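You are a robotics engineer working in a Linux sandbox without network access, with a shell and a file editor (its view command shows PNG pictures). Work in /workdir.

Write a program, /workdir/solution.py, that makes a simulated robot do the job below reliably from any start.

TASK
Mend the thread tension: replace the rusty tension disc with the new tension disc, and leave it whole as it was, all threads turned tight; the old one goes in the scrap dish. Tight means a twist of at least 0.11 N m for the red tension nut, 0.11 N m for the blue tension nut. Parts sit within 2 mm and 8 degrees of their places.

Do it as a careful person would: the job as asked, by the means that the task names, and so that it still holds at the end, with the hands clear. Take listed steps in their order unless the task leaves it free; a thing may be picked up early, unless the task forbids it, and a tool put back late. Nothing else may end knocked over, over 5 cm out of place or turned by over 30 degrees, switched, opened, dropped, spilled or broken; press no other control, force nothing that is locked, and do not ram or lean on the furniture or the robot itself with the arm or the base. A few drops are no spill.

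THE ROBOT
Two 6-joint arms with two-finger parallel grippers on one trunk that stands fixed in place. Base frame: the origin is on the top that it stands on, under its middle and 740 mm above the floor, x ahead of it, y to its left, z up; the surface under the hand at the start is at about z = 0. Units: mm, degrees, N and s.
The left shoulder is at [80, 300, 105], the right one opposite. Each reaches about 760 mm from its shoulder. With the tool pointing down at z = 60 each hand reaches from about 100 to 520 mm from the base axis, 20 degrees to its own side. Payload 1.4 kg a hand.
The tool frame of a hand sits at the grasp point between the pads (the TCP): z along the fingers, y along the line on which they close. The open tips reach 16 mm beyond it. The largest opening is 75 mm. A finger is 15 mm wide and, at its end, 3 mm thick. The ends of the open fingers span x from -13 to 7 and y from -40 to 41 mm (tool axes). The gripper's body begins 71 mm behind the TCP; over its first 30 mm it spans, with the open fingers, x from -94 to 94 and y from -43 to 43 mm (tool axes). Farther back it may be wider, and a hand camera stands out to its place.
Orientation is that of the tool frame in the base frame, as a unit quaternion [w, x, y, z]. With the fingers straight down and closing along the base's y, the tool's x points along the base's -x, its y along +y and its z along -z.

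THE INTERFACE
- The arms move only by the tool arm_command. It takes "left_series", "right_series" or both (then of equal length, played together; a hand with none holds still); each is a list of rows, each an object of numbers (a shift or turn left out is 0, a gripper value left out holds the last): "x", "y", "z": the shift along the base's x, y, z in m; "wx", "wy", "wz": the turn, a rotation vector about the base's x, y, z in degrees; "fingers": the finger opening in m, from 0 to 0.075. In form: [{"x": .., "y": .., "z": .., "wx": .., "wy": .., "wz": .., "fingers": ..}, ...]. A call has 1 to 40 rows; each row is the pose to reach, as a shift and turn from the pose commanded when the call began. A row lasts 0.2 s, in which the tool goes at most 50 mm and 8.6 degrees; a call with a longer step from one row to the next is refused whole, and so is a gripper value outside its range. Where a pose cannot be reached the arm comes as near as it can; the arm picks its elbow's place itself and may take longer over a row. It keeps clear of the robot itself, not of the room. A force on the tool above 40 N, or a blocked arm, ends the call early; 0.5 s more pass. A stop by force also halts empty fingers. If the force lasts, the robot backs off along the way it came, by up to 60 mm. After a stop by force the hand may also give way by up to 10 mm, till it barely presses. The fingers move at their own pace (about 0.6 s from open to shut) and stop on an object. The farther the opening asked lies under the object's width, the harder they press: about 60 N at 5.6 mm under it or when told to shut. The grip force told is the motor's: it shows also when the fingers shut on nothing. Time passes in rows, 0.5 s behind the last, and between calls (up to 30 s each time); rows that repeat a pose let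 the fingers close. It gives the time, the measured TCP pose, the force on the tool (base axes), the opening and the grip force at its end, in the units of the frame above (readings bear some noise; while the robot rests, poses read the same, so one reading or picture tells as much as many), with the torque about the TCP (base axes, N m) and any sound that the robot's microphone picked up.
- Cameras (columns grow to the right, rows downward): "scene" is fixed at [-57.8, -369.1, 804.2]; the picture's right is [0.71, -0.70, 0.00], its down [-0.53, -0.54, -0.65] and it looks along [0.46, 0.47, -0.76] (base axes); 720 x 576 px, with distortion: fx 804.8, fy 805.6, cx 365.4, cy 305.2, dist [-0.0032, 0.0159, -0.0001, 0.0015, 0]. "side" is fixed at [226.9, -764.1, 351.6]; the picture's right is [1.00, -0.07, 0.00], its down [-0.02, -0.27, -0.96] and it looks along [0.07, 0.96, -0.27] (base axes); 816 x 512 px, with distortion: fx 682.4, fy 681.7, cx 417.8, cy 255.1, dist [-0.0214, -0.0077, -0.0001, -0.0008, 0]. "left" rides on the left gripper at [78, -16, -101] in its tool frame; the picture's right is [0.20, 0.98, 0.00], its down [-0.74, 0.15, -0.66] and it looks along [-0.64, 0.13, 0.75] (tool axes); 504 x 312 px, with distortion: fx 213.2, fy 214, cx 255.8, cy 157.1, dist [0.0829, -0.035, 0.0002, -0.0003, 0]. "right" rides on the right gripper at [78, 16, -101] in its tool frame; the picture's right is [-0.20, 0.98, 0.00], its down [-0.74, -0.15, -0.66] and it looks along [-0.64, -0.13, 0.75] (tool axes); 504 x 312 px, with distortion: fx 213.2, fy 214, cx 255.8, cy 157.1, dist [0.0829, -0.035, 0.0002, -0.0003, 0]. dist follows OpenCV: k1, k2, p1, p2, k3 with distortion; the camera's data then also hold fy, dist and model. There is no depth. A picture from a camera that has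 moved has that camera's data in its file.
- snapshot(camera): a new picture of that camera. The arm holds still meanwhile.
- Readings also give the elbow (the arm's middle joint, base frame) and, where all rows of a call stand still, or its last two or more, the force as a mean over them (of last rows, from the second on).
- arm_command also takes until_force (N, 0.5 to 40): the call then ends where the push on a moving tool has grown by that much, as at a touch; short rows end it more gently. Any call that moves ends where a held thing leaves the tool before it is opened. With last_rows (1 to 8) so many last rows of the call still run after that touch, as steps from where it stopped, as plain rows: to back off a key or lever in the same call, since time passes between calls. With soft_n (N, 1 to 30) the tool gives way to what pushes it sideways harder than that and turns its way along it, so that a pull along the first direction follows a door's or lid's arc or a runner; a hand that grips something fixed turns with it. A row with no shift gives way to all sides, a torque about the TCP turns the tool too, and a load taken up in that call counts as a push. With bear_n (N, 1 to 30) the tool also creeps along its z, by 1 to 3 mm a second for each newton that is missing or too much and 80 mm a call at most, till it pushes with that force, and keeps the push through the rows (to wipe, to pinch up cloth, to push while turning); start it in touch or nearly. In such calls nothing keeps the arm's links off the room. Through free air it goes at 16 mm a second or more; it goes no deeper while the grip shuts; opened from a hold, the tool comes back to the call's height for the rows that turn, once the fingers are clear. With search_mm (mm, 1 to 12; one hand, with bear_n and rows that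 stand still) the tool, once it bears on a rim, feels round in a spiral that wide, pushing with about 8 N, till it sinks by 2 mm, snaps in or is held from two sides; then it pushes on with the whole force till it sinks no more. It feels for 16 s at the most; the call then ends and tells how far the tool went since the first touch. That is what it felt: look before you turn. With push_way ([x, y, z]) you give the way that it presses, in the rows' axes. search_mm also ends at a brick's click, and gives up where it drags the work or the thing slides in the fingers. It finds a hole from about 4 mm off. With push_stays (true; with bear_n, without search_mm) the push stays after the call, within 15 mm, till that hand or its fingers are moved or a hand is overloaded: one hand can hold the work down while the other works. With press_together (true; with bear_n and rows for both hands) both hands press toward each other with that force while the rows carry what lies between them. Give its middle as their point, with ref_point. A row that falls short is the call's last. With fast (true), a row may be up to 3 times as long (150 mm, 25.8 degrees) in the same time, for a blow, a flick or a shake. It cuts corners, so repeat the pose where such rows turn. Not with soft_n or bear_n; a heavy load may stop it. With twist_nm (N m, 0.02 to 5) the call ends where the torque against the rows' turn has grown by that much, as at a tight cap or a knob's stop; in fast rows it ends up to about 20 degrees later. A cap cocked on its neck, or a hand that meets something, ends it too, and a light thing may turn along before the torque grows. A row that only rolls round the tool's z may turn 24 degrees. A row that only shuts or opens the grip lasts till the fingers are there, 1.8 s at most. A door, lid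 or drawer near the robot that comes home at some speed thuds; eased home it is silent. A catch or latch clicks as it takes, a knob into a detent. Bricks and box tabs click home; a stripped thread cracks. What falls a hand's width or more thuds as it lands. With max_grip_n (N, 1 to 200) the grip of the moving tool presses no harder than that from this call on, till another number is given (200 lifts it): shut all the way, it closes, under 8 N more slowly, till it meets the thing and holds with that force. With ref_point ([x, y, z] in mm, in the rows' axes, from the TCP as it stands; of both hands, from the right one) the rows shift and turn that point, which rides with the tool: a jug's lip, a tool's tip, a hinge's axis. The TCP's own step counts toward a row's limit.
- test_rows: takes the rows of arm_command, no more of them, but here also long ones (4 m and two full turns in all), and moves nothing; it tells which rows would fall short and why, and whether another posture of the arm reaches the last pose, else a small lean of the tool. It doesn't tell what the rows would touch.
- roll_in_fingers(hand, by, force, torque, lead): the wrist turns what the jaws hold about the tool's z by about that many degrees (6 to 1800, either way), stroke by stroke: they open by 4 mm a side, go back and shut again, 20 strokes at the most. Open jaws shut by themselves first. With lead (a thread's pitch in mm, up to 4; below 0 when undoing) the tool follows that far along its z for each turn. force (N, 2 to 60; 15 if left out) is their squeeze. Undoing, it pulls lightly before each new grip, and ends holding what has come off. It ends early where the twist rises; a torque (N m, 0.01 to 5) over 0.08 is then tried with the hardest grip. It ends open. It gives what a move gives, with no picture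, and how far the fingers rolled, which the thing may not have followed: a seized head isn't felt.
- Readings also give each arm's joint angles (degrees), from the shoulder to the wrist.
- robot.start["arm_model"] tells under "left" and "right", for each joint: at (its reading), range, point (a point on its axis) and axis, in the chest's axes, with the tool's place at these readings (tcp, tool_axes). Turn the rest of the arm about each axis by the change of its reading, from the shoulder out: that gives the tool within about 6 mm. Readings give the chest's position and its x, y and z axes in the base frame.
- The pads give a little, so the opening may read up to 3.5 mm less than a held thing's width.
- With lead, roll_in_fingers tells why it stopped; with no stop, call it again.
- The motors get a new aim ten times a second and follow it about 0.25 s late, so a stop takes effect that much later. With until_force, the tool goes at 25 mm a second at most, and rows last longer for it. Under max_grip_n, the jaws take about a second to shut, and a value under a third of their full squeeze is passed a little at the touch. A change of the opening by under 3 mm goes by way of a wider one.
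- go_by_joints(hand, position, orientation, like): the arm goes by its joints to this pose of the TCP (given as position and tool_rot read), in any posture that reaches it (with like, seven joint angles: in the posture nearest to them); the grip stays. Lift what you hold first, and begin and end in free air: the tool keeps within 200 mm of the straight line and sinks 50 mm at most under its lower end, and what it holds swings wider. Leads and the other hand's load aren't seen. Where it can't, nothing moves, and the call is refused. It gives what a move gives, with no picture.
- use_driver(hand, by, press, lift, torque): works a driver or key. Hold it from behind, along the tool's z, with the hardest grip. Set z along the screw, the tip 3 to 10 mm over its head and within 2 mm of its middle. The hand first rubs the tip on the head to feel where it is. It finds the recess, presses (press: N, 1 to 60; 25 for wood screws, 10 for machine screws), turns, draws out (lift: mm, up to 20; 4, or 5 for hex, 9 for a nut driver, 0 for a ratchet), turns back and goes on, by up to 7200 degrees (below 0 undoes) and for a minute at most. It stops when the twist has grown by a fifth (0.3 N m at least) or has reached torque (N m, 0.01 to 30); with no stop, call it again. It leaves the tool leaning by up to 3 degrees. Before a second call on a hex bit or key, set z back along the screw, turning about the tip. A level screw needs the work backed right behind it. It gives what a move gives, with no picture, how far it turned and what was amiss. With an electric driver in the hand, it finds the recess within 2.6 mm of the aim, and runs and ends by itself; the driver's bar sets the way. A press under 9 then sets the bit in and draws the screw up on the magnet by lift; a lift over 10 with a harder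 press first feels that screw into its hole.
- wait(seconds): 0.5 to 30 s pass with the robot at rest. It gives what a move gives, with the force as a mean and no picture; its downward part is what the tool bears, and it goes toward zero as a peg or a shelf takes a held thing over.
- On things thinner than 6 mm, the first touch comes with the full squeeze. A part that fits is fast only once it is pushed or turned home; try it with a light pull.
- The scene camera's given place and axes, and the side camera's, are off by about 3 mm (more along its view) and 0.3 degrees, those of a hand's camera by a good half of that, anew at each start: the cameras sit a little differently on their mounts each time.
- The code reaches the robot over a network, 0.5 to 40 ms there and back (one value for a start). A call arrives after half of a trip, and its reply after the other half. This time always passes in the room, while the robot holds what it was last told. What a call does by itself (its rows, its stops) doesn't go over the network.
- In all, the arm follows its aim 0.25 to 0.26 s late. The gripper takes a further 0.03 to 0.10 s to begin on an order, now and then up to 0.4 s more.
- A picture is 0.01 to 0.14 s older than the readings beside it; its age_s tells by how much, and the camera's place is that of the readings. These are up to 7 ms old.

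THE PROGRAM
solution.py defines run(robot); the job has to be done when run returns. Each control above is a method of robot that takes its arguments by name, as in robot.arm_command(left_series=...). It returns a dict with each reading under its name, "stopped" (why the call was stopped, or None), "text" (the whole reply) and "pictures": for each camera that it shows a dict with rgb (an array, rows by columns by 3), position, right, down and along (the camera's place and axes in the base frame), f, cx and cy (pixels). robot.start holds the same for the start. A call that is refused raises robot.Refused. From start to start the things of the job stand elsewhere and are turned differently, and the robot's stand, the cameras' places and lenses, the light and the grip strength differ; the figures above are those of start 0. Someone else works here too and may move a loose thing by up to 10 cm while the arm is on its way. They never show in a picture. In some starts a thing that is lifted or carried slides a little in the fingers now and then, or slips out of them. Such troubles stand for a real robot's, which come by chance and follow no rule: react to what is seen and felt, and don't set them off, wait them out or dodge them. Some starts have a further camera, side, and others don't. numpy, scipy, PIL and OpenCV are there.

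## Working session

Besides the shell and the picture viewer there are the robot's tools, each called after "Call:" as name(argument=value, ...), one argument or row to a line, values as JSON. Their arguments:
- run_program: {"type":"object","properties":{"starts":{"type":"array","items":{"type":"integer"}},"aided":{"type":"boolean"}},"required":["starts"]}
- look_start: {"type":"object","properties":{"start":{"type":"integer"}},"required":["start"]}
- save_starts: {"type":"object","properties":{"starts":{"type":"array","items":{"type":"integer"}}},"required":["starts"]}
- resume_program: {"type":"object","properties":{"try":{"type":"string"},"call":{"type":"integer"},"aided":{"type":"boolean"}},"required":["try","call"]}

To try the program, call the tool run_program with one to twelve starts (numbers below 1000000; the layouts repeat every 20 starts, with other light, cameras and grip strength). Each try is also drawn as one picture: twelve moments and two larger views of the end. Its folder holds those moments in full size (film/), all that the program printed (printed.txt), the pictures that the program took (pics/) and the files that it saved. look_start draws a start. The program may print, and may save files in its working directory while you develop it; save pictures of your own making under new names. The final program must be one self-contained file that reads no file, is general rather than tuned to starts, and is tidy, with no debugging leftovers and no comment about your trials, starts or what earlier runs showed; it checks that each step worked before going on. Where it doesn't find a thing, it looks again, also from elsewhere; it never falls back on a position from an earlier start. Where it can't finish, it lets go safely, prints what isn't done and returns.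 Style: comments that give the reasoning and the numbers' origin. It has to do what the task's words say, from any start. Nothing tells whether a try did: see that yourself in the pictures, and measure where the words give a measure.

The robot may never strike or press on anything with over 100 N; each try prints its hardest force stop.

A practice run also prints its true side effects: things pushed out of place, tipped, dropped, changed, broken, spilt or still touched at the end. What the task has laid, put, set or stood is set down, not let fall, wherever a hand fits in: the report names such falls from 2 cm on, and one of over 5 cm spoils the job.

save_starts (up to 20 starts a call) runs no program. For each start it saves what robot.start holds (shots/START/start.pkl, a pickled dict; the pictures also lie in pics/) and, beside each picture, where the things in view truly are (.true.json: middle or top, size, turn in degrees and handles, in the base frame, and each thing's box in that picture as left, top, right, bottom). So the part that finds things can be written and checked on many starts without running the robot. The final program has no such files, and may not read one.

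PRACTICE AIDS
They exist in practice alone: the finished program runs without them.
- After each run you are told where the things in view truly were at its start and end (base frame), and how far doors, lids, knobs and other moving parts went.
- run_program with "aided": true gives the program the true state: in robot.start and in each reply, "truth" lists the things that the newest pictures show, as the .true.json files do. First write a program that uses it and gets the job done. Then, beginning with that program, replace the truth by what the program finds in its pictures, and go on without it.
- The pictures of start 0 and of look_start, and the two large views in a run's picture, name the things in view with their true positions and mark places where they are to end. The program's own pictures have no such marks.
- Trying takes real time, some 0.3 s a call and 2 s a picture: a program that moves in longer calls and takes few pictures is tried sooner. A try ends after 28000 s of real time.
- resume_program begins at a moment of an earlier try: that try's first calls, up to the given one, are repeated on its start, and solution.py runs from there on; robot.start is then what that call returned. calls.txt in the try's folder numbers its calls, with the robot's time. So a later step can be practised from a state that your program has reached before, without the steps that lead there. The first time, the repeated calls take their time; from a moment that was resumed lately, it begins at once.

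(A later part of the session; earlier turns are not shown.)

```bash
cd /workdir && cat src/c_arm.py src/d_hand.py
```

```text
# ---------------------------------------------------------------- the arm, as its motors read it

# Half the width of each joint's friction band in degrees, from stepping it to and fro.
FRICTION = np.array([0.3, 0.7, 0.5, 0.45, 0.3, 0.4])
# A dying shake, in friction bands, leaves every joint in the middle of its band.
SHAKE = (2.4, -2.1, 1.8, -1.5, 1.2, -0.9, 0.6, -0.3, 0)


class Arm:
    """Kinematics and rows of one arm."""

    def __init__(self, robot, side):
        self.robot, self.side = robot, side
        model = robot.start["arm_model"][side]
        self.real = [i for i, (low, high) in enumerate(model["range"]) if high > low]
        chest, axes = np.array(robot.start["chest position"]), np.array(robot.start["chest axes"])
        self.home = np.array(model["at"])[self.real]
        self.limits = np.array(model["range"])[self.real]
        self.points = np.array(model["point"])[self.real] @ axes + chest
        self.axes = np.array(model["axis"])[self.real] @ axes
        self.axes /= np.linalg.norm(self.axes, axis=1)[:, None]
        self.home_pose = (np.array(model["tcp"]) @ axes + chest,
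                          Rotation.from_matrix(axes.T @ np.array(model["tool_axes"]).T).as_matrix())
        self.take(robot.start)
        self.aim = self.joints.copy()          # where the arm is meant to be
        self.command = self.joints.copy()      # what it is told, to get it there
        self.way = np.zeros(6)                 # which way each joint went last, -1 to 1
        self.stops = []                        # (joints, way, command - joints) in free air
        self.in_step = True                    # whether the command is known

    def forward(self, joints):
        """TCP, tool axes, and the Jacobian (mm and degrees per degree)."""
        rotation, shift, points, axes = np.eye(3), np.zeros(3), [], []
        for point, axis, angle in zip(self.points, self.axes, joints - self.home):
            points.append(rotation @ point + shift)
            axes.append(rotation @ axis)
            step = turn(axis * angle)
            shift = shift + rotation @ (point - step @ point)
            rotation = rotation @ step
        tcp, axes = rotation @ self.home_pose[0] + shift, np.array(axes)
        jacobian = np.vstack([np.radians(np.cross(axes, tcp - np.array(points))).T, axes.T])
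        return tcp, rotation @ self.home_pose[1], jacobian

    def inverse(self, tcp, tool, near):
        """Joint angles for a pose, or None if it is too far away."""
        joints = np.array(near, float)
        for _ in range(50):
            place, axes, jacobian = self.forward(joints)
            error = np.r_[tcp - place, turn_of(tool @ axes.T)]
            if np.abs(error).max() < 0.005:
                return joints
            step = np.linalg.solve(jacobian.T @ jacobian + 1e-4 * np.eye(6), jacobian.T @ error)
            joints += step * min(1, 15 / np.abs(step).max())
        return None

    def take(self, reply):
        """Keep a reply's readings. The TCP reads finer than the joints, so they come from it."""
        self.reply = reply
        w, x, y, z = reply[self.side + "_tool_rot"]
        coarse = np.array(reply[self.side + "_joint angles"])[self.real]
        place, axes, jacobian = self.forward(coarse)
        error = np.r_[reply[self.side + "_position"] - place,
                      turn_of(Rotation.from_quat([x, y, z, w]).as_matrix() @ axes.T)]
        self.joints = coarse + np.linalg.solve(jacobian.T @ jacobian + 1e-3 * np.eye(6), jacobian.T @ error)
        self.opening = reply[self.side + "_opening"]
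        self.grip = reply[self.side + "_finger_force"]
        self.force = np.array(reply[self.side + "_wrist_force"])

    def leads(self, postures, ways):
        """How far the command must lie beyond each posture: the sag, and the friction the way each
        joint goes. Both change smoothly with posture, so they are regressed on the stops so far."""
        leads = ways * FRICTION
        if self.stops:
            at, went, lead = map(np.array, zip(*self.stops[-150:]))
            near = np.exp(-cdist(np.vstack([at, postures]), at, "sqeuclidean") / (2 * 50 ** 2))
            for joint in range(6):
                # Spreads in degrees: sag 0.5 + 0.6 by posture, friction 0.2 + 0.1, a stop's own 0.1 to 0.16.
                both = np.outer(np.r_[went[:, joint], ways[:, joint]], went[:, joint])
                kernel = 0.5 ** 2 + 0.6 ** 2 * near + both * (0.2 ** 2 + 0.1 ** 2 * near)
                scatter = np.diag((0.1 + 0.06 * np.abs(went[:, joint])) ** 2)
                leads[:, joint] += kernel[len(at):] @ np.linalg.solve(
                    kernel[:len(at)] + scatter, lead[:, joint] - went[:, joint] * FRICTION[joint])
        return leads

    def play(self, path, opening=None, shake=(), free=True, **options):
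        """Go through joint angles, one set a row, then shake. False if a call ended early.

        With free, the move ends in free air, so that where it ends tells about sag and friction.
        """
        ways = [self.way]
        for before, joints in zip([self.aim] + path, path):
            ways.append(np.clip(ways[-1] + 8 * (joints - before), -1, 1))
        postures = np.array(path + path[-1:] * len(shake))
        ways = np.array(ways[1:] + [np.zeros(6)] * len(shake))
        commands = postures + self.leads(postures, ways)
        commands[len(path):] += np.outer(shake, FRICTION)
        for first in range(0, len(commands), 40):
            origin, origin_axes, _ = self.forward(self.command)
            rows = []
            for command in commands[first:first + 40]:
                tcp, axes, _ = self.forward(command)
                values = np.r_[(tcp - origin) / 1000, turn_of(axes @ origin_axes.T)]
                rows.append(dict(zip(("x", "y", "z", "wx", "wy", "wz"), map(float, values))))
                if opening is not None:
                    rows[-1]["fingers"] = float(opening) / 1000
            self.take(self.robot.arm_command(**{self.side + "_series": rows}, **options))
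            if self.reply["stopped"] or any("out of reach" in key for key in self.reply):
                self.way, self.in_step = np.zeros(6), False
                self.reckon_command()
                return False
            self.command = command
        self.aim, self.way = postures[-1], ways[-1]
        if free and self.in_step:
            self.stops.append((self.joints, self.way, self.command - self.joints))
        elif free:
            self.reckon_command()
            self.in_step = len(shake) > 0
        return True

    def reckon_command(self):
        """After a stop the robot has changed the command by itself: reckon it from the readings."""
        self.aim = self.joints.copy()
        self.command = self.aim + self.leads(self.aim[None], self.way[None])[0]

    def swing(self, joints, **options):
        """Turn all joints evenly to these angles, 3 degrees a row (under 35 mm at full stretch)."""
        count = int(np.abs(joints - self.aim).max() / 3) + 1
        return self.play(list(np.linspace(self.aim, joints, count + 1)[1:]), **options)


# ---------------------------------------------------------------- the hand, where it truly is

# The left camera on its mount, in the tool frame (task sheet, to more digits from the pictures' data).
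MOUNT_PLACE = np.array([77.73, -16.25, -101.82])
MOUNT_AXES = turn([-34.340, -27.958, 74.724])

# The filter's state: what the joints' readings are off by, how three joints sag under the arm's
# weight, a shift and turn of the tool that these do not explain, the camera's seat on its mount,
# and x, y and yaw of the block and of the tray.
OFFSET, SAG, REST, SEAT = slice(0, 6), slice(6, 9), slice(9, 15), slice(15, 21)
PLACE = {"block": slice(21, 24), "tray": slice(24, 27)}
REST_SPREAD = np.array([0.7] * 3 + [0.25] * 3)      # mm, degrees: left over when many views are fitted
SPREAD = np.r_[2, 1.5, 1.5, 3, 3, 2, [0.7] * 3, REST_SPREAD, [1.5] * 3, [0.15] * 3, [30, 30, 15] * 2]
EDGE_NOISE = 0.45            # pixels: three times an edge's scatter, as neighbours err alike


class Hand:
    """The left hand. A Kalman filter over its pictures tells where it and the things truly are."""

    def __init__(self, robot):
        self.robot, self.arm = robot, Arm(robot, "left")
        self.state = np.zeros(len(SPREAD))
        self.state[SAG] = -0.8, -0.3, -0.3
        self.covariance = np.diag(SPREAD ** 2)
        self.last_view = self.arm.joints
        self.known = set()           # things whose place the state holds
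        self.red_nut_on = True
        self.taken = {}              # peg: height of what lies on it
        self.load = None             # corners of the held part, in the tool frame

    # -- poses

    def bend(self, joints, state):
        """True minus read joint angles. A joint's share in lifting the TCP stands for its load."""
        bend = state[OFFSET].copy()
        bend[1:4] += state[SAG] * self.arm.forward(joints)[2][2, 1:4] / 5
        return bend

    def pose(self, state=None, joints=None):
        state = self.state if state is None else state
        joints = self.arm.joints if joints is None else joints
        tcp, tool, _ = self.arm.forward(joints + self.bend(joints, state))
        return tcp + state[REST][:3], turn(state[REST][3:]) @ tool

    def joints_for(self, tcp, tool, near=None):
        """Read joint angles for a true pose. Where the wrist would come within 3 degrees of its
        end, or the elbow would straighten, the tool leans outward about the fingertips instead."""
        near = self.arm.aim if near is None else near
        rest = self.state[REST]
        tips = tcp + TIP * tool[:, 2] - rest[:3]
        outward = np.cross(tips - self.arm.points[0], UP)
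        for lean in np.r_[0:12:0.5, 12:70:2]:
            leaning = turn(lean * outward / length(outward)) @ turn(-rest[3:]) @ tool
            joints = self.arm.inverse(tips - TIP * leaning[:, 2], leaning, near)
            if joints is not None:
                joints = joints - self.bend(joints - self.bend(joints, self.state), self.state)
                margin = np.minimum(joints - self.arm.limits[:, 0], self.arm.limits[:, 1] - joints)
                if margin.min() > 3 and margin[2] > 20:
                    return joints
        raise Trouble("a place is out of the arm's reach")

    def mount(self, state=None):
        seat = (self.state if state is None else state)[SEAT]
        return MOUNT_PLACE + seat[:3], MOUNT_AXES @ turn(seat[3:])

    def camera(self, frame=None, state=None):
        """The camera's place and axes: in the base frame, a thing's, or that of the "fingers"."""
        state = self.state if state is None else state
        eye, axes = self.mount(state)
        if frame == "fingers":
            return eye, axes
        tcp, tool = self.pose(state)
        eye, axes = tcp + tool @ eye, tool @ axes
        if frame is None:
            return eye, axes
        x, y, yaw = state[PLACE[frame]]
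        back = turn(-yaw * UP)
        return back @ (eye - [x, y, 0]), back @ axes

    def point(self, thing, own, z):
        """A point of the block or the tray, in the base frame."""
        x, y, yaw = self.state[PLACE[thing]]
        return turn(yaw * UP) @ np.r_[own, z] + [x, y, 0]

    # -- looking

    def snap(self):
        picture = Picture(self.robot.snapshot(camera="left")["pictures"]["left"])
        eye, axes = self.mount()
        for hull in finger_hulls(self.arm.opening) + ([] if self.load is None else [self.load]):
            picture.cover((hull - eye) @ axes)
        # The unexplained rest is new after some 25 degrees of travel, and a little so at every view.
        keep = 0.96 * np.exp(-length(self.arm.joints - self.last_view) / 25)
        self.last_view = self.arm.joints
        self.state[REST] *= keep
        self.covariance[REST] *= keep
        self.covariance[:, REST] *= keep
        self.covariance[REST, REST] += np.diag((1 - keep ** 2) * REST_SPREAD ** 2)
        for place in PLACE.values():         # neither block nor tray is fixed to the table
            self.covariance[place, place] += 0.1 ** 2 * np.eye(3)
        return picture

    def outlines(self, thing, eye):
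        if thing == "fingers":
            return finger_outlines(self.arm.opening)
        return block_outlines(eye, self.red_nut_on) if thing == "block" else tray_outlines(eye, self.taken)

    def fit(self, picture, thing, prior, covariance, reaches):
        """Pull a thing's outlines onto the picture's edges.

        Gives the share of its visible points that then lie on an edge, how many
        those are, and the new state and covariance.
        """
        state, size = prior.copy(), len(prior)
        certainty = np.linalg.inv(covariance)
        for reach in reaches:
            eye, axes = self.camera(thing, state)
            moved = [self.camera(thing, state + step) for step in 0.01 * np.eye(size)]
            camera_by_state = np.array([np.r_[(e - eye) @ axes, np.radians(turn_of(axes.T @ a))]
                                        for e, a in moved]).T / 0.01
            outlines = self.outlines(thing, eye)
            seen, edges, normals, steps = picture.edges(outlines, (eye, axes), reach, thing != "fingers")
            found = steps > 0
            if found.sum() < 30:
                return 0.0, 0, prior, covariance
            points, normals = (outlines.points[found] - eye) @ axes, normals[found]
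            pixels = picture.pixels(points)
            gaps = ((edges[found] - pixels) * normals).sum(1)
            slope = np.stack([((picture.pixels(points + step) - pixels) * normals).sum(1) / 0.01
                              for step in 0.01 * np.eye(3)], 1)
            # Blur fattens or thins each kind of outline by some 0.2 pixels: one more unknown each.
            kinds = outlines.kinds[found][:, None] == np.unique(outlines.kinds[found])
            design = np.c_[np.c_[-slope, np.cross(slope, points)] @ camera_by_state, kinds]
            pull = np.r_[certainty @ (prior - state), np.zeros(kinds.shape[1])]
            left = gaps
            for scale in reach / np.array([2, 4, 6, 8]) + 0.1:       # stray edges count ever less
                weights = np.minimum(steps[found] / 20, 1) ** 2 / (1 + (left / scale) ** 2) / EDGE_NOISE ** 2
                normal = design.T @ (design * weights[:, None])
                normal[:size, :size] += certainty
                normal[size:, size:] += np.eye(kinds.shape[1]) / 0.2 ** 2
                change = np.linalg.solve(normal, design.T @ (weights * gaps) + pull)
                left = gaps - design @ change
            state = state + change[:size]
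        on_edge = int((np.abs(left) < 0.8).sum())
        return on_edge / seen.sum(), on_edge, state, np.linalg.inv(normal)[:size, :size]

    def track(self, picture, thing):
        """Update the state from a thing that is about where it was. False if it is not."""
        share, count, state, covariance = self.fit(picture, thing, self.state, self.covariance, (7, 4, 2, 2))
        if share < 0.65 or count < 45:
            return False
        self.state, self.covariance = state, covariance
        return True

    def recognise(self, picture, thing):
        """Find a thing anywhere in the picture."""
        place = PLACE[thing]
        covariance = self.covariance.copy()
        covariance[place], covariance[:, place] = 0, 0
        covariance[place, place] = np.diag(SPREAD[place] ** 2)
        for guess in (guess_block if thing == "block" else guess_tray)(picture, self.camera()):
            prior = self.state.copy()
            prior[place] = guess
            share, count, state, after = self.fit(picture, thing, prior, covariance, (12, 10, 8, 6, 4, 3, 2, 2))
            if share > 0.72 and count > 90:
                self.state, self.covariance = state, after
                self.known.add(thing)
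                return True
        return False

    # -- moving

    def line(self, tcp, tool, step):
        """Joint angles along the way to a pose, at most step mm and 7 degrees a row. The way
        curves round the arm's base, as a straight one might bring the camera too near it."""
        origin, origin_tool = self.pose(joints=self.arm.aim)
        base = self.arm.points[0]
        sweep = (heading(tcp - base) - heading(origin - base) + 180) % 360 - 180
        back = turn(-sweep * UP)
        shift, swing = back @ (tcp - base) + base - origin, turn_of(back @ tool @ origin_tool.T)
        arc = np.radians(sweep) * max(length((end - base)[:2]) for end in (origin, tcp))
        count = int(max(np.hypot(length(shift), arc) / step, length(swing + sweep * UP) / 7)) + 1
        path = [self.arm.aim]
        for share in np.arange(1, count + 1) / count:
            about = turn(share * sweep * UP)
            path.append(self.joints_for(base + about @ (origin + share * shift - base),
                                        about @ turn(share * swing) @ origin_tool, path[-1]))
        return path[1:]

    def go(self, tcp, tool, step=30, **options):
        return self.arm.play(self.line(tcp, tool, step), **options)

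    def roll(self, tcp, yaw, step=18, **options):
        """Turn the upright tool about itself to this yaw."""
        origin, tool = self.pose(joints=self.arm.aim)
        middle = heading(origin - self.arm.points[0])
        first = middle + (heading(-tool[:, 0]) - middle + 180) % 360 - 180
        count = int(abs(yaw - first) / step) + 1
        path = [self.arm.aim]
        for share in np.arange(1, count + 1) / count:
            path.append(self.joints_for(origin + share * (tcp - origin), upright(first + share * (yaw - first)), path[-1]))
        return self.arm.play(path[1:], fast=step > 8, **options)

    def set_fingers(self, opening, **options):
        self.arm.play([self.arm.aim], opening=opening, free=False, **options)
```

```bash
cd /workdir && cat src/e_job.py; cat dev/mk.sh dev/dbg2.py dev/goon.py
```

```text
# ---------------------------------------------------------------- the job

# foot: its height on the post. below: how far under its foot the fingertips may go there without
# meeting a wider part. width: the opening read on it. rims: radius and height of its outline, far
# from the camera and near it. The spring is squeezed lightly, the rest so hard that it cannot pivot.
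Part = namedtuple("Part", "name foot height below width squeeze rims")
NUT = Part("red nut", 92, 15, 0.5, 23.6, 200, ((12, 13.7), (12, 3.9)))
WASHER = Part("washer", 88, 4, 2.5, 20, 200, ((10.3, 4), (10.5, 0)))
SPRING = Part("spring", 70, 18, -5, 17, 15, ((6.3, 18), (10, 0)))
CUP = Part("cup", 67, 7, -0.8, 27.7, 200, ((14.4, 7), (14.4, 7)))
FELT = Part("felt pad", 63, 4, -0.8, 26.5, 200, ((14, 4), (14, 0)))
UPPER_DISC = Part("upper disc", 59.5, 3.5, 0.5, 30.8, 200, ((16, 3.5), (16, 2.5)))
RUSTY_DISC = Part("rusty disc", 56, 3.5, 1.5, 30.8, 200, ((16, 1), (16.3, 0)))
NEW_DISC = RUSTY_DISC._replace(name="new disc")
STACK = (NUT, WASHER, SPRING, CUP, FELT, UPPER_DISC)       # what lies over the rusty disc, top down

# A place for a part: on which thing, where on it, and the top of the post or pin there.
Site = namedtuple("Site", "thing xy top")
POST = Site("block", RED_POST, 104.0)
BLUE_SITE = Site("block", BLUE_POST, 104.0)
PEG_SEAT, PIN_TOP, TRAY_FLOOR, DISH_FLOOR = 20.0, 31.4, 6.2, 4.0
CLEAR = 118                  # fingertips and load pass over the nuts (107 mm) at this height
OPEN = 42                    # 5 mm a side round the widest part
TIPS = np.array([0, 0, TIP])
# The tool's yaw from each thing's. At the block the fingers then close 20 degrees off the line of
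# the posts, which keeps them clear of the thread guide and the blue nut in the camera's view.
FACING = {"block": 70, "tray": 90}
STROKE = 112                 # the wrist turns 118 degrees either way
LEAD = 2 * STROKE / 360      # mm a stroke, at a pitch of 1 mm
# The twist reads about 0.05 N m of the wrist's own friction, and scatters by as much again.
TIGHT = 0.26


class Job:
    def __init__(self, robot):
        self.robot, self.hand = robot, Hand(robot)
        self.arm = self.hand.arm
        self.base = self.arm.points[0] * [1, 1, 0]
        self.part, self.foot = None, TIPS          # what is held, and its foot in the tool frame
        self.lies = {}                             # part's name: site, and its foot there

    # -- finding things

    def survey(self, things):
        """Look over the table from above, till these things are known."""
        hand = self.hand
        hand.known -= set(things)
        for radius, bearing, yaw in ((220, -40, -40), (220, 0, 0), (220, -70, -70), (300, -50, -20),
                                     (150, 0, 0), (150, -40, -40), (300, 0, 0), (220, 35, 35),
                                     (150, -70, -70), (300, -70, -70), (300, 30, 30)):
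            hand.go(self.base + turn(bearing * UP) @ [radius, 0, 165], upright(yaw))
            picture = hand.snap()
            for thing in ("block", "tray"):
                if thing in hand.known:
                    hand.track(picture, thing)
                else:
                    hand.recognise(picture, thing)
            if len(hand.known) == 2:
                return
        raise Trouble("the %s is nowhere to be seen" % min({"block", "tray"} - hand.known))

    def look(self, thing):
        """Take a picture and follow the thing in it. False if it had to be found anew."""
        self.picture = self.hand.snap()
        if self.hand.track(self.picture, thing):
            return True
        if not self.hand.recognise(self.picture, thing):
            self.rise()
            self.survey([thing])
        return False

    # -- moving

    def pose_at(self, site, z, spot, yaw=None):
        """The upright pose that brings a spot of the tool frame to the height z over a site."""
        if yaw is None:
            yaw = self.hand.state[PLACE[site.thing]][2] + FACING[site.thing]
            # Low and near its base the hand only fits with the camera turned aside (by test_rows).
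            if site.thing == "tray" and length(self.hand.point(site.thing, site.xy, 0) - self.base) < 190:
                yaw = self.bearing(site) + 38
        return self.hand.point(site.thing, site.xy, z) - upright(yaw) @ spot, upright(yaw)

    def miss(self, site, z, spot):
        """How far that spot now is from there, in the base frame."""
        tcp, tool = self.hand.pose()
        return tcp + tool @ spot - self.hand.point(site.thing, site.xy, z)

    def bearing(self, site):
        return heading(self.hand.point(site.thing, site.xy, 0) - self.base)

    def go(self, tcp, tool, step=30, **options):
        done = self.hand.go(tcp, tool, step, **options)
        if self.part and abs(self.arm.opening - self.part.width) > 4:
            raise Trouble("the %s slipped out of the fingers" % self.part.name)
        return done

    def rise(self, step=10):
        """Straight up, till fingers and load are clear of everything."""
        tcp, tool = self.hand.pose(joints=self.arm.aim)
        lift = CLEAR + max(TIP, self.foot[2]) - tcp[2]
        if lift > 2:
            self.go(tcp + lift * UP, tool, step)

    def approach(self, site, yaw=None):
        """Come to stand high over a site, and see that it is still there."""
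        for _ in range(4):
            self.rise()
            self.go(*self.pose_at(site, CLEAR, self.foot * [1, 1, 0] + [0, 0, max(TIP, self.foot[2])], yaw))
            if self.look(site.thing):
                return
        raise Trouble("the %s cannot be followed in the pictures" % site.thing)

    def settle(self, site, z, spot, across, up, yaw=None):
        """Shake the arm into place and look, till it is within these limits or gets no nearer."""
        for attempt in range(6):
            self.go(*self.pose_at(site, z, spot, yaw), step=12, shake=SHAKE)
            if not self.look(site.thing):
                self.approach(site, yaw)
                continue
            miss = self.miss(site, z, spot) / (1 + 0.1 * attempt)
            if length(miss[:2]) < across and abs(miss[2]) < up:
                return
        if length(miss) > 3:
            raise Trouble("the hand does not come to its place over the %s" % site.thing)

    # -- taking and leaving

    def hold(self, part, foot):
        self.part, self.foot = part, foot
        self.hand.load = None
        if part:
            ring = circle(np.zeros(2), part.rims[1][0] + 2, 16)[0]
            self.hand.load = foot + np.vstack([np.c_[ring, np.full(16, z)] for z in (1, -part.height - 1)])

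    def take(self, part, site, z, below):
        """Grip the part whose foot is at z, and draw it off its post or pin."""
        for _ in range(3):
            self.approach(site)
            self.settle(site, z - below, TIPS + [0.5, 0, 0], 1.5, 0.5)
            self.hand.set_fingers(0, max_grip_n=part.squeeze)
            if abs(self.arm.opening - part.width) < 2.2:
                foot = -self.hand.pose()[1].T @ self.miss(site, z, np.zeros(3))
                self.hold(part, foot * [1, 0, 1])
                self.look(site.thing)
                if site is POST:
                    self.go(*self.pose_at(site, site.top - 5, self.foot), step=4, free=False)
                    self.look(site.thing)
                self.go(*self.pose_at(site, site.top + 5, self.foot), step=4, free=False)
                return
            self.hand.set_fingers(OPEN)
        raise Trouble("the %s is not where it should be" % part.name)

    def check_load(self):
        """See in the last picture where the part lies in the fingers."""
        shift = find_held(self.picture, self.hand.mount(), self.part, self.foot)
        # Picture and reckoning are about equally good; a bigger gap means that it has slid.
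        self.hold(self.part, self.foot + [shift if abs(shift) > 1.5 else shift / 2, 0, 0])

    def thread(self, site):
        """Bring the held part's hole onto the post or pin, and 10 mm down it."""
        for bias in (0, 0, 1, -1, 2, -2, 0):
            self.check_load()
            # Going down, and more so bearing down, the soft arm creeps away from its base.
            inward = self.pose_at(site, 0, TIPS)[1].T @ turn(self.bearing(site) * UP) @ [-1, 0, 0]
            spot = self.foot + [bias, 0, 0]
            self.settle(site, site.top + 4, spot - 0.3 * inward, 0.55, 1.5)
            self.go(*self.pose_at(site, site.top - 4, spot - 0.3 * inward), step=1.5, free=False)
            if self.miss(site, site.top - 4, spot)[2] > 2.3:         # it sits on the top: wiggle
                self.go(*self.pose_at(site, site.top - 4, spot - 1.3 * inward), shake=SHAKE, free=False)
            if self.miss(site, site.top - 4, spot)[2] < 2.3:
                depth = 7 if self.part is NUT and site is POST else 10      # the thread starts 6 mm down
                self.go(*self.pose_at(site, site.top - depth, spot), step=2, free=False)
                if self.miss(site, site.top - depth, spot)[2] < 3.5:
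                    return
            self.go(*self.pose_at(site, site.top + 6, spot), step=3)
            self.look(site.thing)
        raise Trouble("the %s does not go onto its %s" % (self.part.name, "post" if site is POST else "peg"))

    def let_go(self):
        self.hand.set_fingers(OPEN)
        self.hold(None, TIPS)

    def lay_aside(self, site):
        """Set the held part down on a peg, or on the tray's floor."""
        part, seat = self.part, PEG_SEAT if site.top == PIN_TOP else TRAY_FLOOR
        self.approach(site)
        if site.top == PIN_TOP:
            self.thread(site)
        else:
            self.check_load()
            self.settle(site, seat + 6, self.foot, 2, 2)
        self.go(*self.pose_at(site, seat - 0.7, self.foot), step=2, free=False)
        miss = self.miss(site, seat, self.foot)
        if miss[2] > 2.5:
            raise Trouble("the %s does not come to rest on the tray" % part.name)
        self.let_go()
        shift = (turn(-self.hand.state[PLACE["tray"]][2] * UP) @ miss)[:2]
        if site.top == PIN_TOP:              # the pin leaves it 1.3 mm of play
            shift *= min(1, 1.3 / length(shift))
        self.lies[part.name] = site._replace(xy=site.xy + shift), seat

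    def put_on_post(self):
        part = self.part
        self.approach(POST)
        self.thread(POST)
        # The tips stop short of the part underneath; from there it slides 3 mm at most.
        lowest = part.foot + max(0, TIP - self.foot[2] - part.below)
        self.go(*self.pose_at(POST, lowest, self.foot), step=4, free=False)
        if self.miss(POST, lowest, self.foot)[2] > 3:
            raise Trouble("the %s sticks on the post" % part.name)
        self.let_go()
        self.look("block")
        self.rise()
        self.look("block")

    def scrap(self):
        """Set the held disc down in the scrap dish."""
        hand = self.hand
        self.rise()
        middle = None
        for radius, bearing in ((350, -55), (350, -75), (220, -35), (330, -30), (200, 0), (200, 30)):
            self.go(self.base + turn(bearing * UP) @ [radius, 0, 160], upright(bearing))
            found = find_dish(hand.snap(), hand.camera())
            if found:
                middle = found[0]
                break
        if middle is None:
            raise Trouble("the scrap dish is nowhere to be seen")
        for _ in range(4):
            # Rolled, the wrist reaches 60 mm farther before the tool must lean, and its camera is out of the way.
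            far = length(middle - self.base[:2]) > 400
            yaw = heading(middle - self.base[:2]) + (100 if far else 0)
            tcp, tool = np.r_[middle, CLEAR + TIP + 12], upright(yaw)
            hand.roll(hand.pose(joints=self.arm.aim)[0], heading(hand.pose()[0] - self.base) + (100 if far else 0))
            self.arm.swing(hand.joints_for(tcp, tool))
            found = find_dish(hand.snap(), hand.camera())
            if not found:
                raise Trouble("the scrap dish is lost from sight")
            moved, middle = length(found[0] - middle), found[0]
            if moved < 25:
                break
        above = self.arm.aim
        low = hand.joints_for(np.r_[middle, DISH_FLOOR + TIP], tool)
        lean = np.arccos(-hand.pose(joints=low)[1][2, 2])
        path = [above]
        for z in np.r_[np.linspace(CLEAR, 25, 7), np.linspace(20, DISH_FLOOR, 5)] + 17 * np.sin(lean):
            path.append(hand.joints_for(np.r_[middle, z + TIP], tool, path[-1]))
        self.arm.play(path[1:], free=False)
        if abs(self.arm.opening - self.part.width) > 4:
            raise Trouble("the %s slipped out of the fingers" % self.part.name)
        self.let_go()
        self.arm.play(path[-3::-1])
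        self.arm.swing(hand.joints_for(*self.pose_at(POST, CLEAR + 12, TIPS, self.bearing(POST))))

    # -- the nuts

    def regrip_nut(self, site, z, yaw, squeeze):
        """Open, turn the hand back round the nut whose foot is at z, and shut it again."""
        self.hand.set_fingers(36)
        self.hand.roll(*self.axis(site, z, yaw))
        self.hand.set_fingers(0, max_grip_n=squeeze)
        if abs(self.arm.opening - NUT.width) > 2:
            raise Trouble("the fingers do not find the nut")

    def axis(self, site, z, yaw):
        return self.hand.point(site.thing, site.xy, z - NUT.below + TIP), self.bearing(site) + yaw

    def unscrew(self):
        """Undo the red nut, pulling lightly at each stroke, till it comes up with the hand."""
        self.approach(POST)
        self.settle(POST, NUT.foot - NUT.below, TIPS, 1.5, 1)
        self.hand.red_nut_on = False
        for stroke in range(16):
            z = min(NUT.foot + stroke * LEAD, POST.top - 6)
            self.regrip_nut(POST, z, -STROKE, 30)
            self.hand.roll(*self.axis(POST, z + LEAD + 4, STROKE), free=False)
            if self.miss(POST, z + LEAD + 4 - NUT.below, TIPS)[2] > -1.8:
                self.hand.roll(*self.axis(POST, z + LEAD + 8, STROKE), free=False)
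                if self.miss(POST, z + LEAD + 8 - NUT.below, TIPS)[2] > -3:
                    self.hold(NUT, TIPS - [0, 0, NUT.below])
                    self.rise(4)
                    self.hand.roll(self.hand.pose(joints=self.arm.aim)[0], self.bearing(POST))
                    return
        raise Trouble("the red nut does not come off")

    def screw_on(self):
        self.approach(POST)
        self.thread(POST)
        z = POST.top - 6
        self.hold(None, TIPS)
        for stroke in range(16):
            z = max(z - LEAD, NUT.foot)
            push = 2 if stroke < 2 else 0
            turned = self.hand.roll(*self.axis(POST, z - push, -STROKE), free=False, twist_nm=0.17, max_grip_n=25)
            if (not turned or self.twist() > 0.16) and self.tighten(POST):
                return
            self.regrip_nut(POST, z, STROKE, 25)
        raise Trouble("the red nut does not get tight")

    def twist(self):
        return self.arm.reply["left_ft_torque"][2]

    def tighten(self, site):
        """With the hardest grip, turn a nut on in small steps. True once it bears the twist."""
        yaw = 100
        self.hand.set_fingers(36)
        self.hand.roll(*self.axis(site, NUT.foot + 1, yaw), shake=SHAKE)
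        self.regrip_nut(site, NUT.foot + 1, yaw, 200)
        twists = [0]
        while yaw > 40:
            yaw -= 2 if twists[-1] > 0.17 else 4
            self.hand.roll(*self.axis(site, NUT.foot + 1, yaw), step=5, free=False)
            twists.append(self.twist())
            if min(twists[-2:]) > TIGHT:
                self.hand.set_fingers(OPEN)
                return True
        return False

    def check_blue_nut(self):
        self.approach(BLUE_SITE, self.bearing(BLUE_SITE) + 70)
        self.settle(BLUE_SITE, NUT.foot, TIPS, 1.5, 1, self.bearing(BLUE_SITE) + 70)
        if not any(self.tighten(BLUE_SITE) for _ in range(3)):
            raise Trouble("the blue nut does not get tight")

    # -- the whole

    def stow_right_arm(self):
        """It has no part in the job, and stands over where the dish may be."""
        rows = [{"x": -0.11 * share, "y": -0.2 * share, "z": 0.02 * share, "wz": -30 * share}
                for share in np.linspace(0, 1, 8)[1:]]
        self.robot.arm_command(right_series=rows)

    def remove(self, part):
        if part is NUT:
            self.unscrew()
        else:
            self.take(part, POST, part.foot, part.below)
        if part is RUSTY_DISC:
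            self.scrap()
        elif part is SPRING:               # its bore would slip over a peg's shoulder
            self.lay_aside(Site("tray", np.zeros(2), 0))
        else:
            peg = self.pegs.pop(0)
            self.lay_aside(Site("tray", PEGS[peg], PIN_TOP))
            self.hand.taken[peg] = part.height

    def replace(self, part):
        site, z = self.lies[part.name]
        self.take(part, site, z, -3 if part is SPRING else 0.5 if part in (NUT, UPPER_DISC) else 2)
        if part is NUT:
            self.screw_on()
        else:
            self.put_on_post()

    def run(self):
        hand = self.hand
        self.stow_right_arm()
        hand.go(self.base + [270, 0, 160], upright(0), opening=OPEN)
        hand.track(hand.snap(), "fingers")
        self.survey(["block", "tray"])
        new = 3
        hand.taken[new] = NEW_DISC.height
        self.lies[NEW_DISC.name] = Site("tray", PEGS[new], PIN_TOP), PEG_SEAT
        pegs = sorted(set(range(8)) - {new},
                      key=lambda peg: abs(length(hand.point("tray", PEGS[peg], 0) - self.base) - 270))

        self.pegs = pegs
        for part in STACK + (RUSTY_DISC,):
            self.remove(part)
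        for part in (NEW_DISC,) + STACK[::-1]:
            self.replace(part)
        hand.red_nut_on = True
        self.check_blue_nut()
        self.rise()


def run(robot):
    job = Job(robot)
    try:
        job.run()
        print("Done.")
    except Trouble as trouble:
        print("Not done: %s." % trouble)
#!/bin/sh
cd /workdir; cat src/[a-e]_*.py dev/dbg2.py "$@" > solution.py; python3 -c "import ast;ast.parse(open('solution.py').read())"; python3 -m pyflakes solution.py 2>/dev/null | head; date


# ---- development only
import pickle, time as _time, traceback
LOG=[]; T0=_time.time()
np.set_printoptions(linewidth=200,suppress=True,precision=2)
def say(*a):
    print(f'[{SPY.n} {SPY.clock:.0f}s]',*a)
class Spy:
    def __init__(s,r): s.r=r; s.start=r.start; s.Refused=r.Refused; s.n=0; s.truth=r.start.get('truth'); s.clock=0; s.spent=0
    def __getattr__(s,k):
        f=getattr(s.r,k)
        def g(**kw):
            t=_time.time(); out=f(**kw); s.n+=1; s.clock=out.get('clock',s.clock); s.spent+=_time.time()-t
            if 'pictures' in out and out['pictures']: s.truth=out.get('truth')
            ex=[l for l in out['text'].split('\n') if not l.startswith(('right_','chest','left_','left joints','clock','taken'))]
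            ex=[l for l in ex if not l.startswith('right joints')]
            if ex: say('   >>',k,ex)
            return out
        return g
_fit=Hand.fit
def fit(s,picture,thing,prior,cov,reaches):
    r=_fit(s,picture,thing,prior,cov,reaches)
    d=s.pose(r[2])[0]-s.pose(prior)[0]
    if thing!='fingers': d=d-np.r_[(r[2]-prior)[PLACE[thing]][:2],0]
    if r[0]<.72 or length(d)>3.5 or r[1]<60: say(f'     fit {thing} share {r[0]:.2f} n {r[1]} shift',d)
    return r
Hand.fit=fit
_snap=Hand.snap
def snap(s):
    p=_snap(s); j=JOB
    LOG.append(dict(n=s.robot.n,data=p.data,state=s.state.copy(),cov=s.covariance.copy(),joints=s.arm.joints.copy(),opening=s.arm.opening,truth=s.robot.truth,load=s.load,taken=dict(s.taken),nut=s.red_nut_on,
        arm2=(s.arm.aim.copy(),s.arm.command.copy(),s.arm.way.copy(),list(s.arm.stops)[-150:],s.arm.in_step),part=j.part and j.part.name,foot=j.foot.copy(),lies={k:(tuple(v[0]),)+tuple(v[1:]) for k,v in j.lies.items()}))
    if j.part and s.robot.truth: say('     held',true_held(j),'open',s.arm.opening)
    return p
Hand.snap=snap
def save():
    for e in LOG[:-1]:
        if not isinstance(e['arm2'][3],bytes): e['arm2']=e['arm2'][:3]+(np.array(e['arm2'][3],np.float32).tobytes(),e['arm2'][4])
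    pickle.dump(LOG,open('log.pkl','wb'))
TN={'red nut':'red tension','washer':'stop washer','spring':'cone spring','cup':'spring cup','felt pad':'felt pad','upper disc':'tension disc','new disc':'tension disc','rusty disc':'rusty'}
def true_held(j):
    if not j.robot.truth: return ''
    p,R=j.hand.pose(); P=p+R@j.foot
    c=[t for t in j.robot.truth if t['name'].startswith(TN[j.part.name])]
    if not c: return ''
    t=min(c,key=lambda t:length(t['centre']-P))
    return f"{j.part.name} tilt {t['tilt']} z {t['foot_top_z']} true-est {t['centre']-P-[0,0,j.part.height/2]}"
def wrap(name,after=None,before=None):
    f=getattr(Job,name)
    def g(s,*a,**k):
        b=before(s,*a,**k) if before else None
        r=f(s,*a,**k)
        if after: after(s,r,b,*a,**k)
        return r
    setattr(Job,name,g)
def toolmiss(s,site,z,spot): return (s.hand.pose()[1].T@s.miss(site,z,spot))*[1,1,-1]
wrap('settle',lambda s,r,b,site,z,spot,*a,**k:say('   settled',site.thing,'z %.1f'%z,toolmiss(s,site,z,spot),'in',(s.robot.n-b)//2),lambda s,*a,**k:s.robot.n)
wrap('check_load',lambda s,r,b:say('   load',s.part.name,b,'->',s.foot,'open',s.arm.opening),lambda s:s.foot.copy())
wrap('take',lambda s,r,b,part,*a:say('   took',s.foot,'open',s.arm.opening,s.arm.grip),lambda s,part,*a:say('== take',part.name))
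for nm in('unscrew','screw_on','scrap','check_blue_nut','survey'): wrap(nm,lambda s,*a,**k:save(),lambda s,*a,nm=nm,**k:say('==',nm,'real %.0f in calls %.0f'%(_time.time()-T0,SPY.spent)))
_go=Job.go
def go(s,tcp,tool,step=30,**k):
    r=_go(s,tcp,tool,step,**k)
    if k.get('free') is False and s.part:
        p,R=s.hand.pose(); d=R.T@(p-tcp)*[1,1,-1]; say('     contact move: foot z %.1f'%(p+R@s.foot)[2],'lag',d,'shake' if k.get('shake') else '','F',s.arm.force)
    return r
Job.go=go
_roll=Hand.roll
def roll(s,tcp,yaw,step=18,**k):
    r=_roll(s,tcp,yaw,step,**k)
    if k.get('free') is False: say('     roll tips z %.1f'%(s.pose()[0][2]-TIP),'lag',s.pose()[0]-tcp,'tz',s.arm.reply['left_ft_torque'][2],'q6 %.0f lag %.1f'%(s.arm.joints[5],(s.arm.aim-s.arm.joints)[5]),s.arm.opening,s.arm.grip)
    return r
Hand.roll=roll
_dish=find_dish
def find_dish(p,c):
    r=_dish(p,c); say('   dish',r); return r
_Job=Job.__init__
def init(s,robot):
    global JOB,SPY
    SPY=Spy(robot); JOB=s; _Job(s,SPY)
Job.__init__=init
_run=run
def run(robot):
    try: _run(robot)
    except Exception: traceback.print_exc(file=__import__('sys').stdout)
    try:
        JOB.hand.snap()
    except Exception: pass
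    say('real %.0f in calls %.0f'%(_time.time()-T0,SPY.spent)); save(); print('\n'*int(__import__('os').environ.get('PAD',0)))
import builtins as _b
_F=open('full.txt','w')
def say(*a):
    _b.print(f'[{SPY.n} {SPY.clock:.0f}s]',*a,file=_F,flush=True)
    if str(a[0]).startswith(('!!','real')): _b.print(f'[{SPY.n} {SPY.clock:.0f}s]',*a)
def goon(name):
    f=getattr(Job,name)
    def g(s,part):
        if name=='replace' and part.name not in s.lies: return
        try: f(s,part)
        except Trouble as t:
            say('!!!! TROUBLE',t,'opening',s.arm.opening)
            s.hand.set_fingers(OPEN); s.hold(None,TIPS); s.hand.snap(); truths(); s.rise(); s.hand.go(s.hand.pose()[0]+[0,0,30],s.hand.pose()[1]); s.hand.snap(); truths()
        save()
    setattr(Job,name,g)
def truths():
    say('   T',' | '.join(f"{t['name']} {[int(v) for v in t['centre']]} {t['tilt']}" for t in SPY.truth or []))
goon('remove'); goon('replace')
```

```bash
cd /workdir && ls runs | tail -30; head -30 runs/024_start18/full.txt; cat dev/share.py dev/mont.py dev/mock.py dev/util.py; ls runs/024_start18/pics | head
```

```text
017_start13
018_start4
019_start0
019_start10
019_start11
019_start12
019_start13
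019_start2
019_start3
019_start4
019_start5
019_start6
019_start8
019_start9
020_start3
021_start3
022_start3
023_start3
024_start1
024_start14
024_start15
024_start16
024_start17
024_start18
024_start19
024_start21
024_start23
024_start27
024_start38
024_start7
[3 3s] == survey real 4 in calls 3
[5 5s]      fit block share 0.93 n 136 shift [-3.75 -0.63  1.58]
[5 5s]      fit tray share 0.92 n 73 shift [-0.13 -5.81 -0.05]
[7 9s]      fit block share 0.00 n 0 shift [0. 0. 0.]
[7 9s] == unscrew real 14 in calls 11
[9 12s]      fit block share 0.94 n 187 shift [ 5.72 -2.99 -0.7 ]
[13 18s]    settled block z 91.5 [-0.42 -0.64  0.86] in 2
[17 25s]      roll tips z 91.7 lag [ 3.26  1.75 -4.42] tz -0.07 q6 103 lag 1.2 23.8 27.5
[21 34s]      roll tips z 92.0 lag [ 2.2   1.23 -4.79] tz -0.05 q6 103 lag 0.5 23.6 27.0
[25 42s]      roll tips z 92.8 lag [ 2.    1.04 -4.52] tz -0.09 q6 103 lag 0.7 23.6 28.0
[29 50s]      roll tips z 94.2 lag [ 2.22  1.15 -3.81] tz -0.07 q6 103 lag 0.9 23.8 28.0
[33 59s]      roll tips z 94.3 lag [ 2.83  1.24 -4.32] tz -0.05 q6 103 lag 0.9 23.5 27.0
[37 68s]      roll tips z 94.6 lag [ 2.41  1.22 -4.6 ] tz -0.06 q6 103 lag 0.5 23.9 26.8
[41 76s]      roll tips z 95.4 lag [ 1.9   1.03 -4.5 ] tz -0.07 q6 103 lag 0.6 23.4 26.5
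[45 85s]      roll tips z 96.6 lag [ 3.37  1.92 -3.85] tz -0.05 q6 103 lag 1.0 24.0 26.3
[49 93s]      roll tips z 96.6 lag [ 3.14  1.33 -4.5 ] tz -0.04 q6 103 lag 0.9 23.4 26.3
[53 102s]      roll tips z 99.8 lag [ 2.52  1.23 -1.94] tz -0.02 q6 103 lag 0.8 23.9 27.6
[57 110s]      roll tips z 100.4 lag [ 3.03  1.13 -1.75] tz -0.01 q6 103 lag 0.7 23.5 28.2
[58 111s]      roll tips z 102.9 lag [ 1.21  1.63 -3.25] tz 0.0 q6 103 lag 0.2 23.5 27.7
[62 120s]      roll tips z 98.9 lag [ 2.88  1.2  -3.26] tz -0.35 q6 101 lag 2.5 23.6 26.2
[66 128s]    >> arm_command ['stopped in row 11 (left hand): the held thing left the tool; the commanded pose is now the measured one']
[66 128s]      roll tips z 97.6 lag [17.22 -8.9  -4.49] tz 0.03 q6 32 lag 0.0 0.0 0.0
[70 135s]      roll tips z 99.9 lag [ 7.11  5.9  -2.18] tz -0.03 q6 102 lag 1.8 22.4 28.6
[74 144s]      roll tips z 101.8 lag [ 2.53  0.55 -0.29] tz -0.01 q6 102 lag 1.4 23.6 28.0
[75 144s]      roll tips z 102.6 lag [-0.02  2.99 -3.53] tz 0.01 q6 103 lag 0.8 23.6 28.2
[78 151s] !!!! TROUBLE the fingers do not find the nut opening 5.2
[80 152s]    T tension block [150, 63, 52] 0 | felt pad [150, 108, 54] 0 | tension disc [178, 248, 22] 180 | tension disc [150, 108, 61] 0 | felt pad [150, 108, 65] 0 | spring cup [150, 108, 70] 0 | cone spring [150, 108, 79] 0 | stop washer [150, 108, 90] 0 | felt pad [150, 18, 54] 0 | tension disc [150, 18, 58] 180 | tension disc [150, 18, 61] 0 | felt pad [150, 18, 65] 0 | spring cup [150, 18, 71] 0 | cone spring [150, 18, 79] 0 | stop washer [150, 18, 90] 0 | red tension nut [103, 231, 8] 0
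[83 154s]    T tension block [150, 63, 52] 0 | felt pad [150, 108, 54] 0 | tension disc [178, 248, 22] 180 | tension disc [150, 108, 61] 0 | felt pad [150, 108, 65] 0 | spring cup [150, 108, 70] 0 | cone spring [150, 108, 79] 0 | stop washer [150, 108, 90] 0 | felt pad [150, 18, 54] 0 | tension disc [150, 18, 58] 180 | tension disc [150, 18, 61] 0 | felt pad [150, 18, 65] 0 | spring cup [150, 18, 71] 0 | cone spring [150, 18, 79] 0 | stop washer [150, 18, 90] 0 | red tension nut [103, 231, 8] 0
[83 154s] == take washer
[89 165s]    settled block z 85.5 [0.8  0.79 0.05] in 2
import sys,pickle,numpy as np,cv2
sys.path.insert(0,'/workdir/dev')
src=''.join(open(f).read() for f in sorted(__import__('glob').glob('/workdir/src/[a-d]_*.py')))
exec(src)
from util import load
class R: pass
def mk(start):
    r=R(); r.start=load(start%20); return Hand(r)
def restore(h,e):
    h.state=e['state'].copy(); h.covariance=e['cov'].copy(); h.arm.joints=e['joints']; h.arm.opening=e['opening']; h.load=e['load']; h.taken=e['taken']; h.red_nut_on=e['nut']
    p=Picture(e['data']); eye,axes=h.mount()
    for hull in finger_hulls(h.arm.opening)+([] if h.load is None else [h.load]): p.cover((hull-eye)@axes)
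    return p
def draw(h,p,thing,name,sc=3):
    cam=h.camera(thing); o=h.outlines(thing,cam[0])
    seen,edges,normals,steps=p.edges(o,cam,2,thing!='fingers')
    px=p.pixels((o.points-cam[0])@cam[1]); gap=((edges-px)*normals).sum(1)
    im=cv2.resize(p.data['rgb'][...,::-1].copy(),None,fx=sc,fy=sc,interpolation=cv2.INTER_CUBIC)
    for q,s,st,g in zip(px,seen,steps,gap):
        if s: cv2.circle(im,tuple(int(v) for v in (q+.5)*sc),2,(0,255,0) if st>0 and abs(g)<.8 else (0,255,255) if st>0 else (0,0,255),-1)
    cv2.imwrite(name,im)
    for k in np.unique(o.kinds):
        m=seen&(o.kinds==k); print(k,m.sum(),(m&(steps>0)).sum(),(m&(steps>0)&(abs(gap)<.8)).sum(),'mean gap %.2f'%np.median(gap[m&(steps>0)]) if (m&(steps>0)).any() else '')
if __name__=='__main__':
    L=pickle.load(open(sys.argv[1]+'/log.pkl','rb')); h=mk(int(sys.argv[1].split('start')[-1]))
    e=[e for e in L if e['n']==int(sys.argv[2])][0]
    p=restore(h,e); print(h.track(p,sys.argv[3])); draw(h,p,sys.argv[3],'/tmp/v.png')
import sys,pickle,numpy as np,cv2
run=sys.argv[1]; ns=[int(x) for x in sys.argv[2].split(',')]
box=[int(x) for x in sys.argv[3].split(',')] if len(sys.argv)>3 else [200,70,320,170]
sc=int(sys.argv[4]) if len(sys.argv)>4 else 4
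cols=int(sys.argv[5]) if len(sys.argv)>5 else 3
L={e['n']:e for e in pickle.load(open(run+'/log.pkl','rb'))}
ims=[]
for n in ns:
    n=min(L,key=lambda k:abs(k-n))
    im=cv2.resize(L[n]['data']['rgb'][box[1]:box[3],box[0]:box[2],::-1].copy(),None,fx=sc,fy=sc,interpolation=cv2.INTER_CUBIC)
    cv2.putText(im,str(n),(4,18),0,.6,(0,255,255),2); ims.append(im)
while len(ims)%cols: ims.append(ims[0]*0)
cv2.imwrite('/tmp/v.png',np.vstack([np.hstack(ims[i:i+cols]) for i in range(0,len(ims),cols)]))
import sys,glob,json,time,numpy as np,traceback
sys.path.insert(0,'/workdir/dev'); import util
exec(''.join(open(f).read() for f in sorted(glob.glob('/workdir/src/[a-z]_*.py'))))
DISH={0:(325,-150),1:(284,-251),4:(300,145),10:(330,45),14:(335,-222),11:(345,-190)}
class Mock:
    class Refused(Exception): pass
    def __init__(s,n):
        s.start=util.load(n); s.n=n; s.a=Arm(s,'left'); s.q=s.a.joints.copy(); s.cmd=s.a.forward(s.q)[:2]; s.t=0; s.open=75; s.calls=0; s.pics=0; s.width=23.4; s.tz=0; s.low=[]
    def reply(s):
        p,R,_=s.a.forward(s.q); x,y,z,w=Rotation.from_matrix(R).as_quat(); j=np.zeros(7); j[s.a.real]=s.q
        return {'left_tool_rot':[w,x,y,z],'left_position':p,'left_joint angles':j,'left_opening':s.open,'left_finger_force':0,'left_wrist_force':[0,0,0],'left_ft_torque':[0,0,s.tz],'stopped':None,'text':'','clock':s.t}
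    def snapshot(s,camera): s.pics+=1; return dict(s.reply(),pictures=s.start['pictures'])
    def wait(s,seconds): s.t+=seconds; return s.reply()
    def arm_command(s,left_series=None,right_series=None,fast=False,**k):
        rows=left_series or right_series; assert len(rows)<=40; s.calls+=1; s.t+=.5+.2*len(rows)
        p0,R0=np.zeros(3),np.eye(3)
        for r in rows:
            p=np.array([r.get(a,0) for a in 'xyz'])*1000; R=turn([r.get(a,0) for a in('wx','wy','wz')])
            if length(p-p0)>(150 if fast else 50) or length(turn_of(R@R0.T))>(25.8 if fast else 8.6): raise s.Refused('step %.0f %.1f'%(length(p-p0),length(turn_of(R@R0.T))))
            p0,R0=p,R
            if left_series:
                s.q=s.a.inverse(s.cmd[0]+p,R@s.cmd[1],s.q); assert (s.q>s.a.limits[:,0]).all() and (s.q<s.a.limits[:,1]).all(),s.q
                if 'fingers' in r:
                    o=max(r['fingers']*1000,s.width if r['fingers']<.01 else 0); s.t+=1.2 if o<s.open else .3 if o>s.open else 0; s.open=o
        if left_series: s.cmd=s.cmd[0]+p,R@s.cmd[1]
        return s.reply()
def setup(n):
    r=Mock(n); T=util.truth(n); b=T['tension block']; t=T['tension disc']
    c=np.array(t['centre'][:2])-turn(t['yaw']*UP)[:2,:2]@PEGS[3]
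    def rec(h,p,thing):
        h.state[PLACE[thing]]=np.r_[b['centre'][:2],b['yaw']] if thing=='block' else np.r_[c,t['yaw']]; h.known.add(thing); return True
    Hand.recognise=rec; Hand.track=lambda *a:True
    return r
if __name__=='__main__':
  _take=Job.take
  def take(s,part,*a): s.robot.width=part.width; _take(s,part,*a)
  Job.take=take
  _t=Job.tighten
  def tighten(s,site): s.robot.tz=.3; return _t(s,site)
  Job.tighten=tighten
  _so=Job.screw_on
  def so(s): s.robot.tz=.3; _so(s)
  Job.screw_on=so
  find_held=lambda *a:0
  for n in map(int,sys.argv[1:]):
    r=setup(n); find_dish=lambda p,c:(np.array(DISH.get(n,(290,-150)),float),.8); t=time.time()
    try: run(r)
    except Exception: traceback.print_exc()
    print(n,'sim %.0f calls %d pics %d cpu %.0f'%(r.t,r.calls,r.pics,time.time()-t))
import json,pickle,numpy as np,cv2,glob
from PIL import Image
from scipy.spatial.transform import Rotation as Rot
def Rz(d): return Rot.from_euler('z',d,degrees=True).as_matrix()
def proj(c,P):
    d=np.asarray(P,float)-c['position']; z=d@c['along']; x=d@c['right']/z; y=d@c['down']/z
    k=c['dist']; r=x*x+y*y; s=1+k[0]*r+k[1]*r*r
    xd=x*s+2*k[2]*x*y+k[3]*(r+2*x*x); yd=y*s+k[2]*(r+2*y*y)+2*k[3]*x*y
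    return np.stack([c['cx']+c['f']*xd, c['cy']+c['fy']*yd],-1)
def load(s): return pickle.load(open(f'/workdir/shots/{s}/start.pkl','rb'))
def truth(s): 
    o={}
    for t in json.load(open(f'/workdir/shots/{s}/pics/000_scene.true.json'))['things']:
        if t['name']=='tension disc' and t['centre'][2]>30: continue
        o[t['name']]=t
    return o
def ortho(c,org,yaw,z,xr,yr,res):
    X,Y=np.meshgrid(np.arange(xr[0],xr[1],res),np.arange(yr[1],yr[0],-res))
    P=np.stack([X,Y,0*X+z],-1)@Rz(yaw).T+[org[0],org[1],0]
    uv=proj(c,P).astype(np.float32)
    return cv2.remap(c['rgb'],uv[...,0],uv[...,1],cv2.INTER_CUBIC)
000_left.json
000_left.png
000_right.json
000_right.png
000_scene.json
000_scene.png
000_side.json
000_side.png
003_left.json
003_left.png
```

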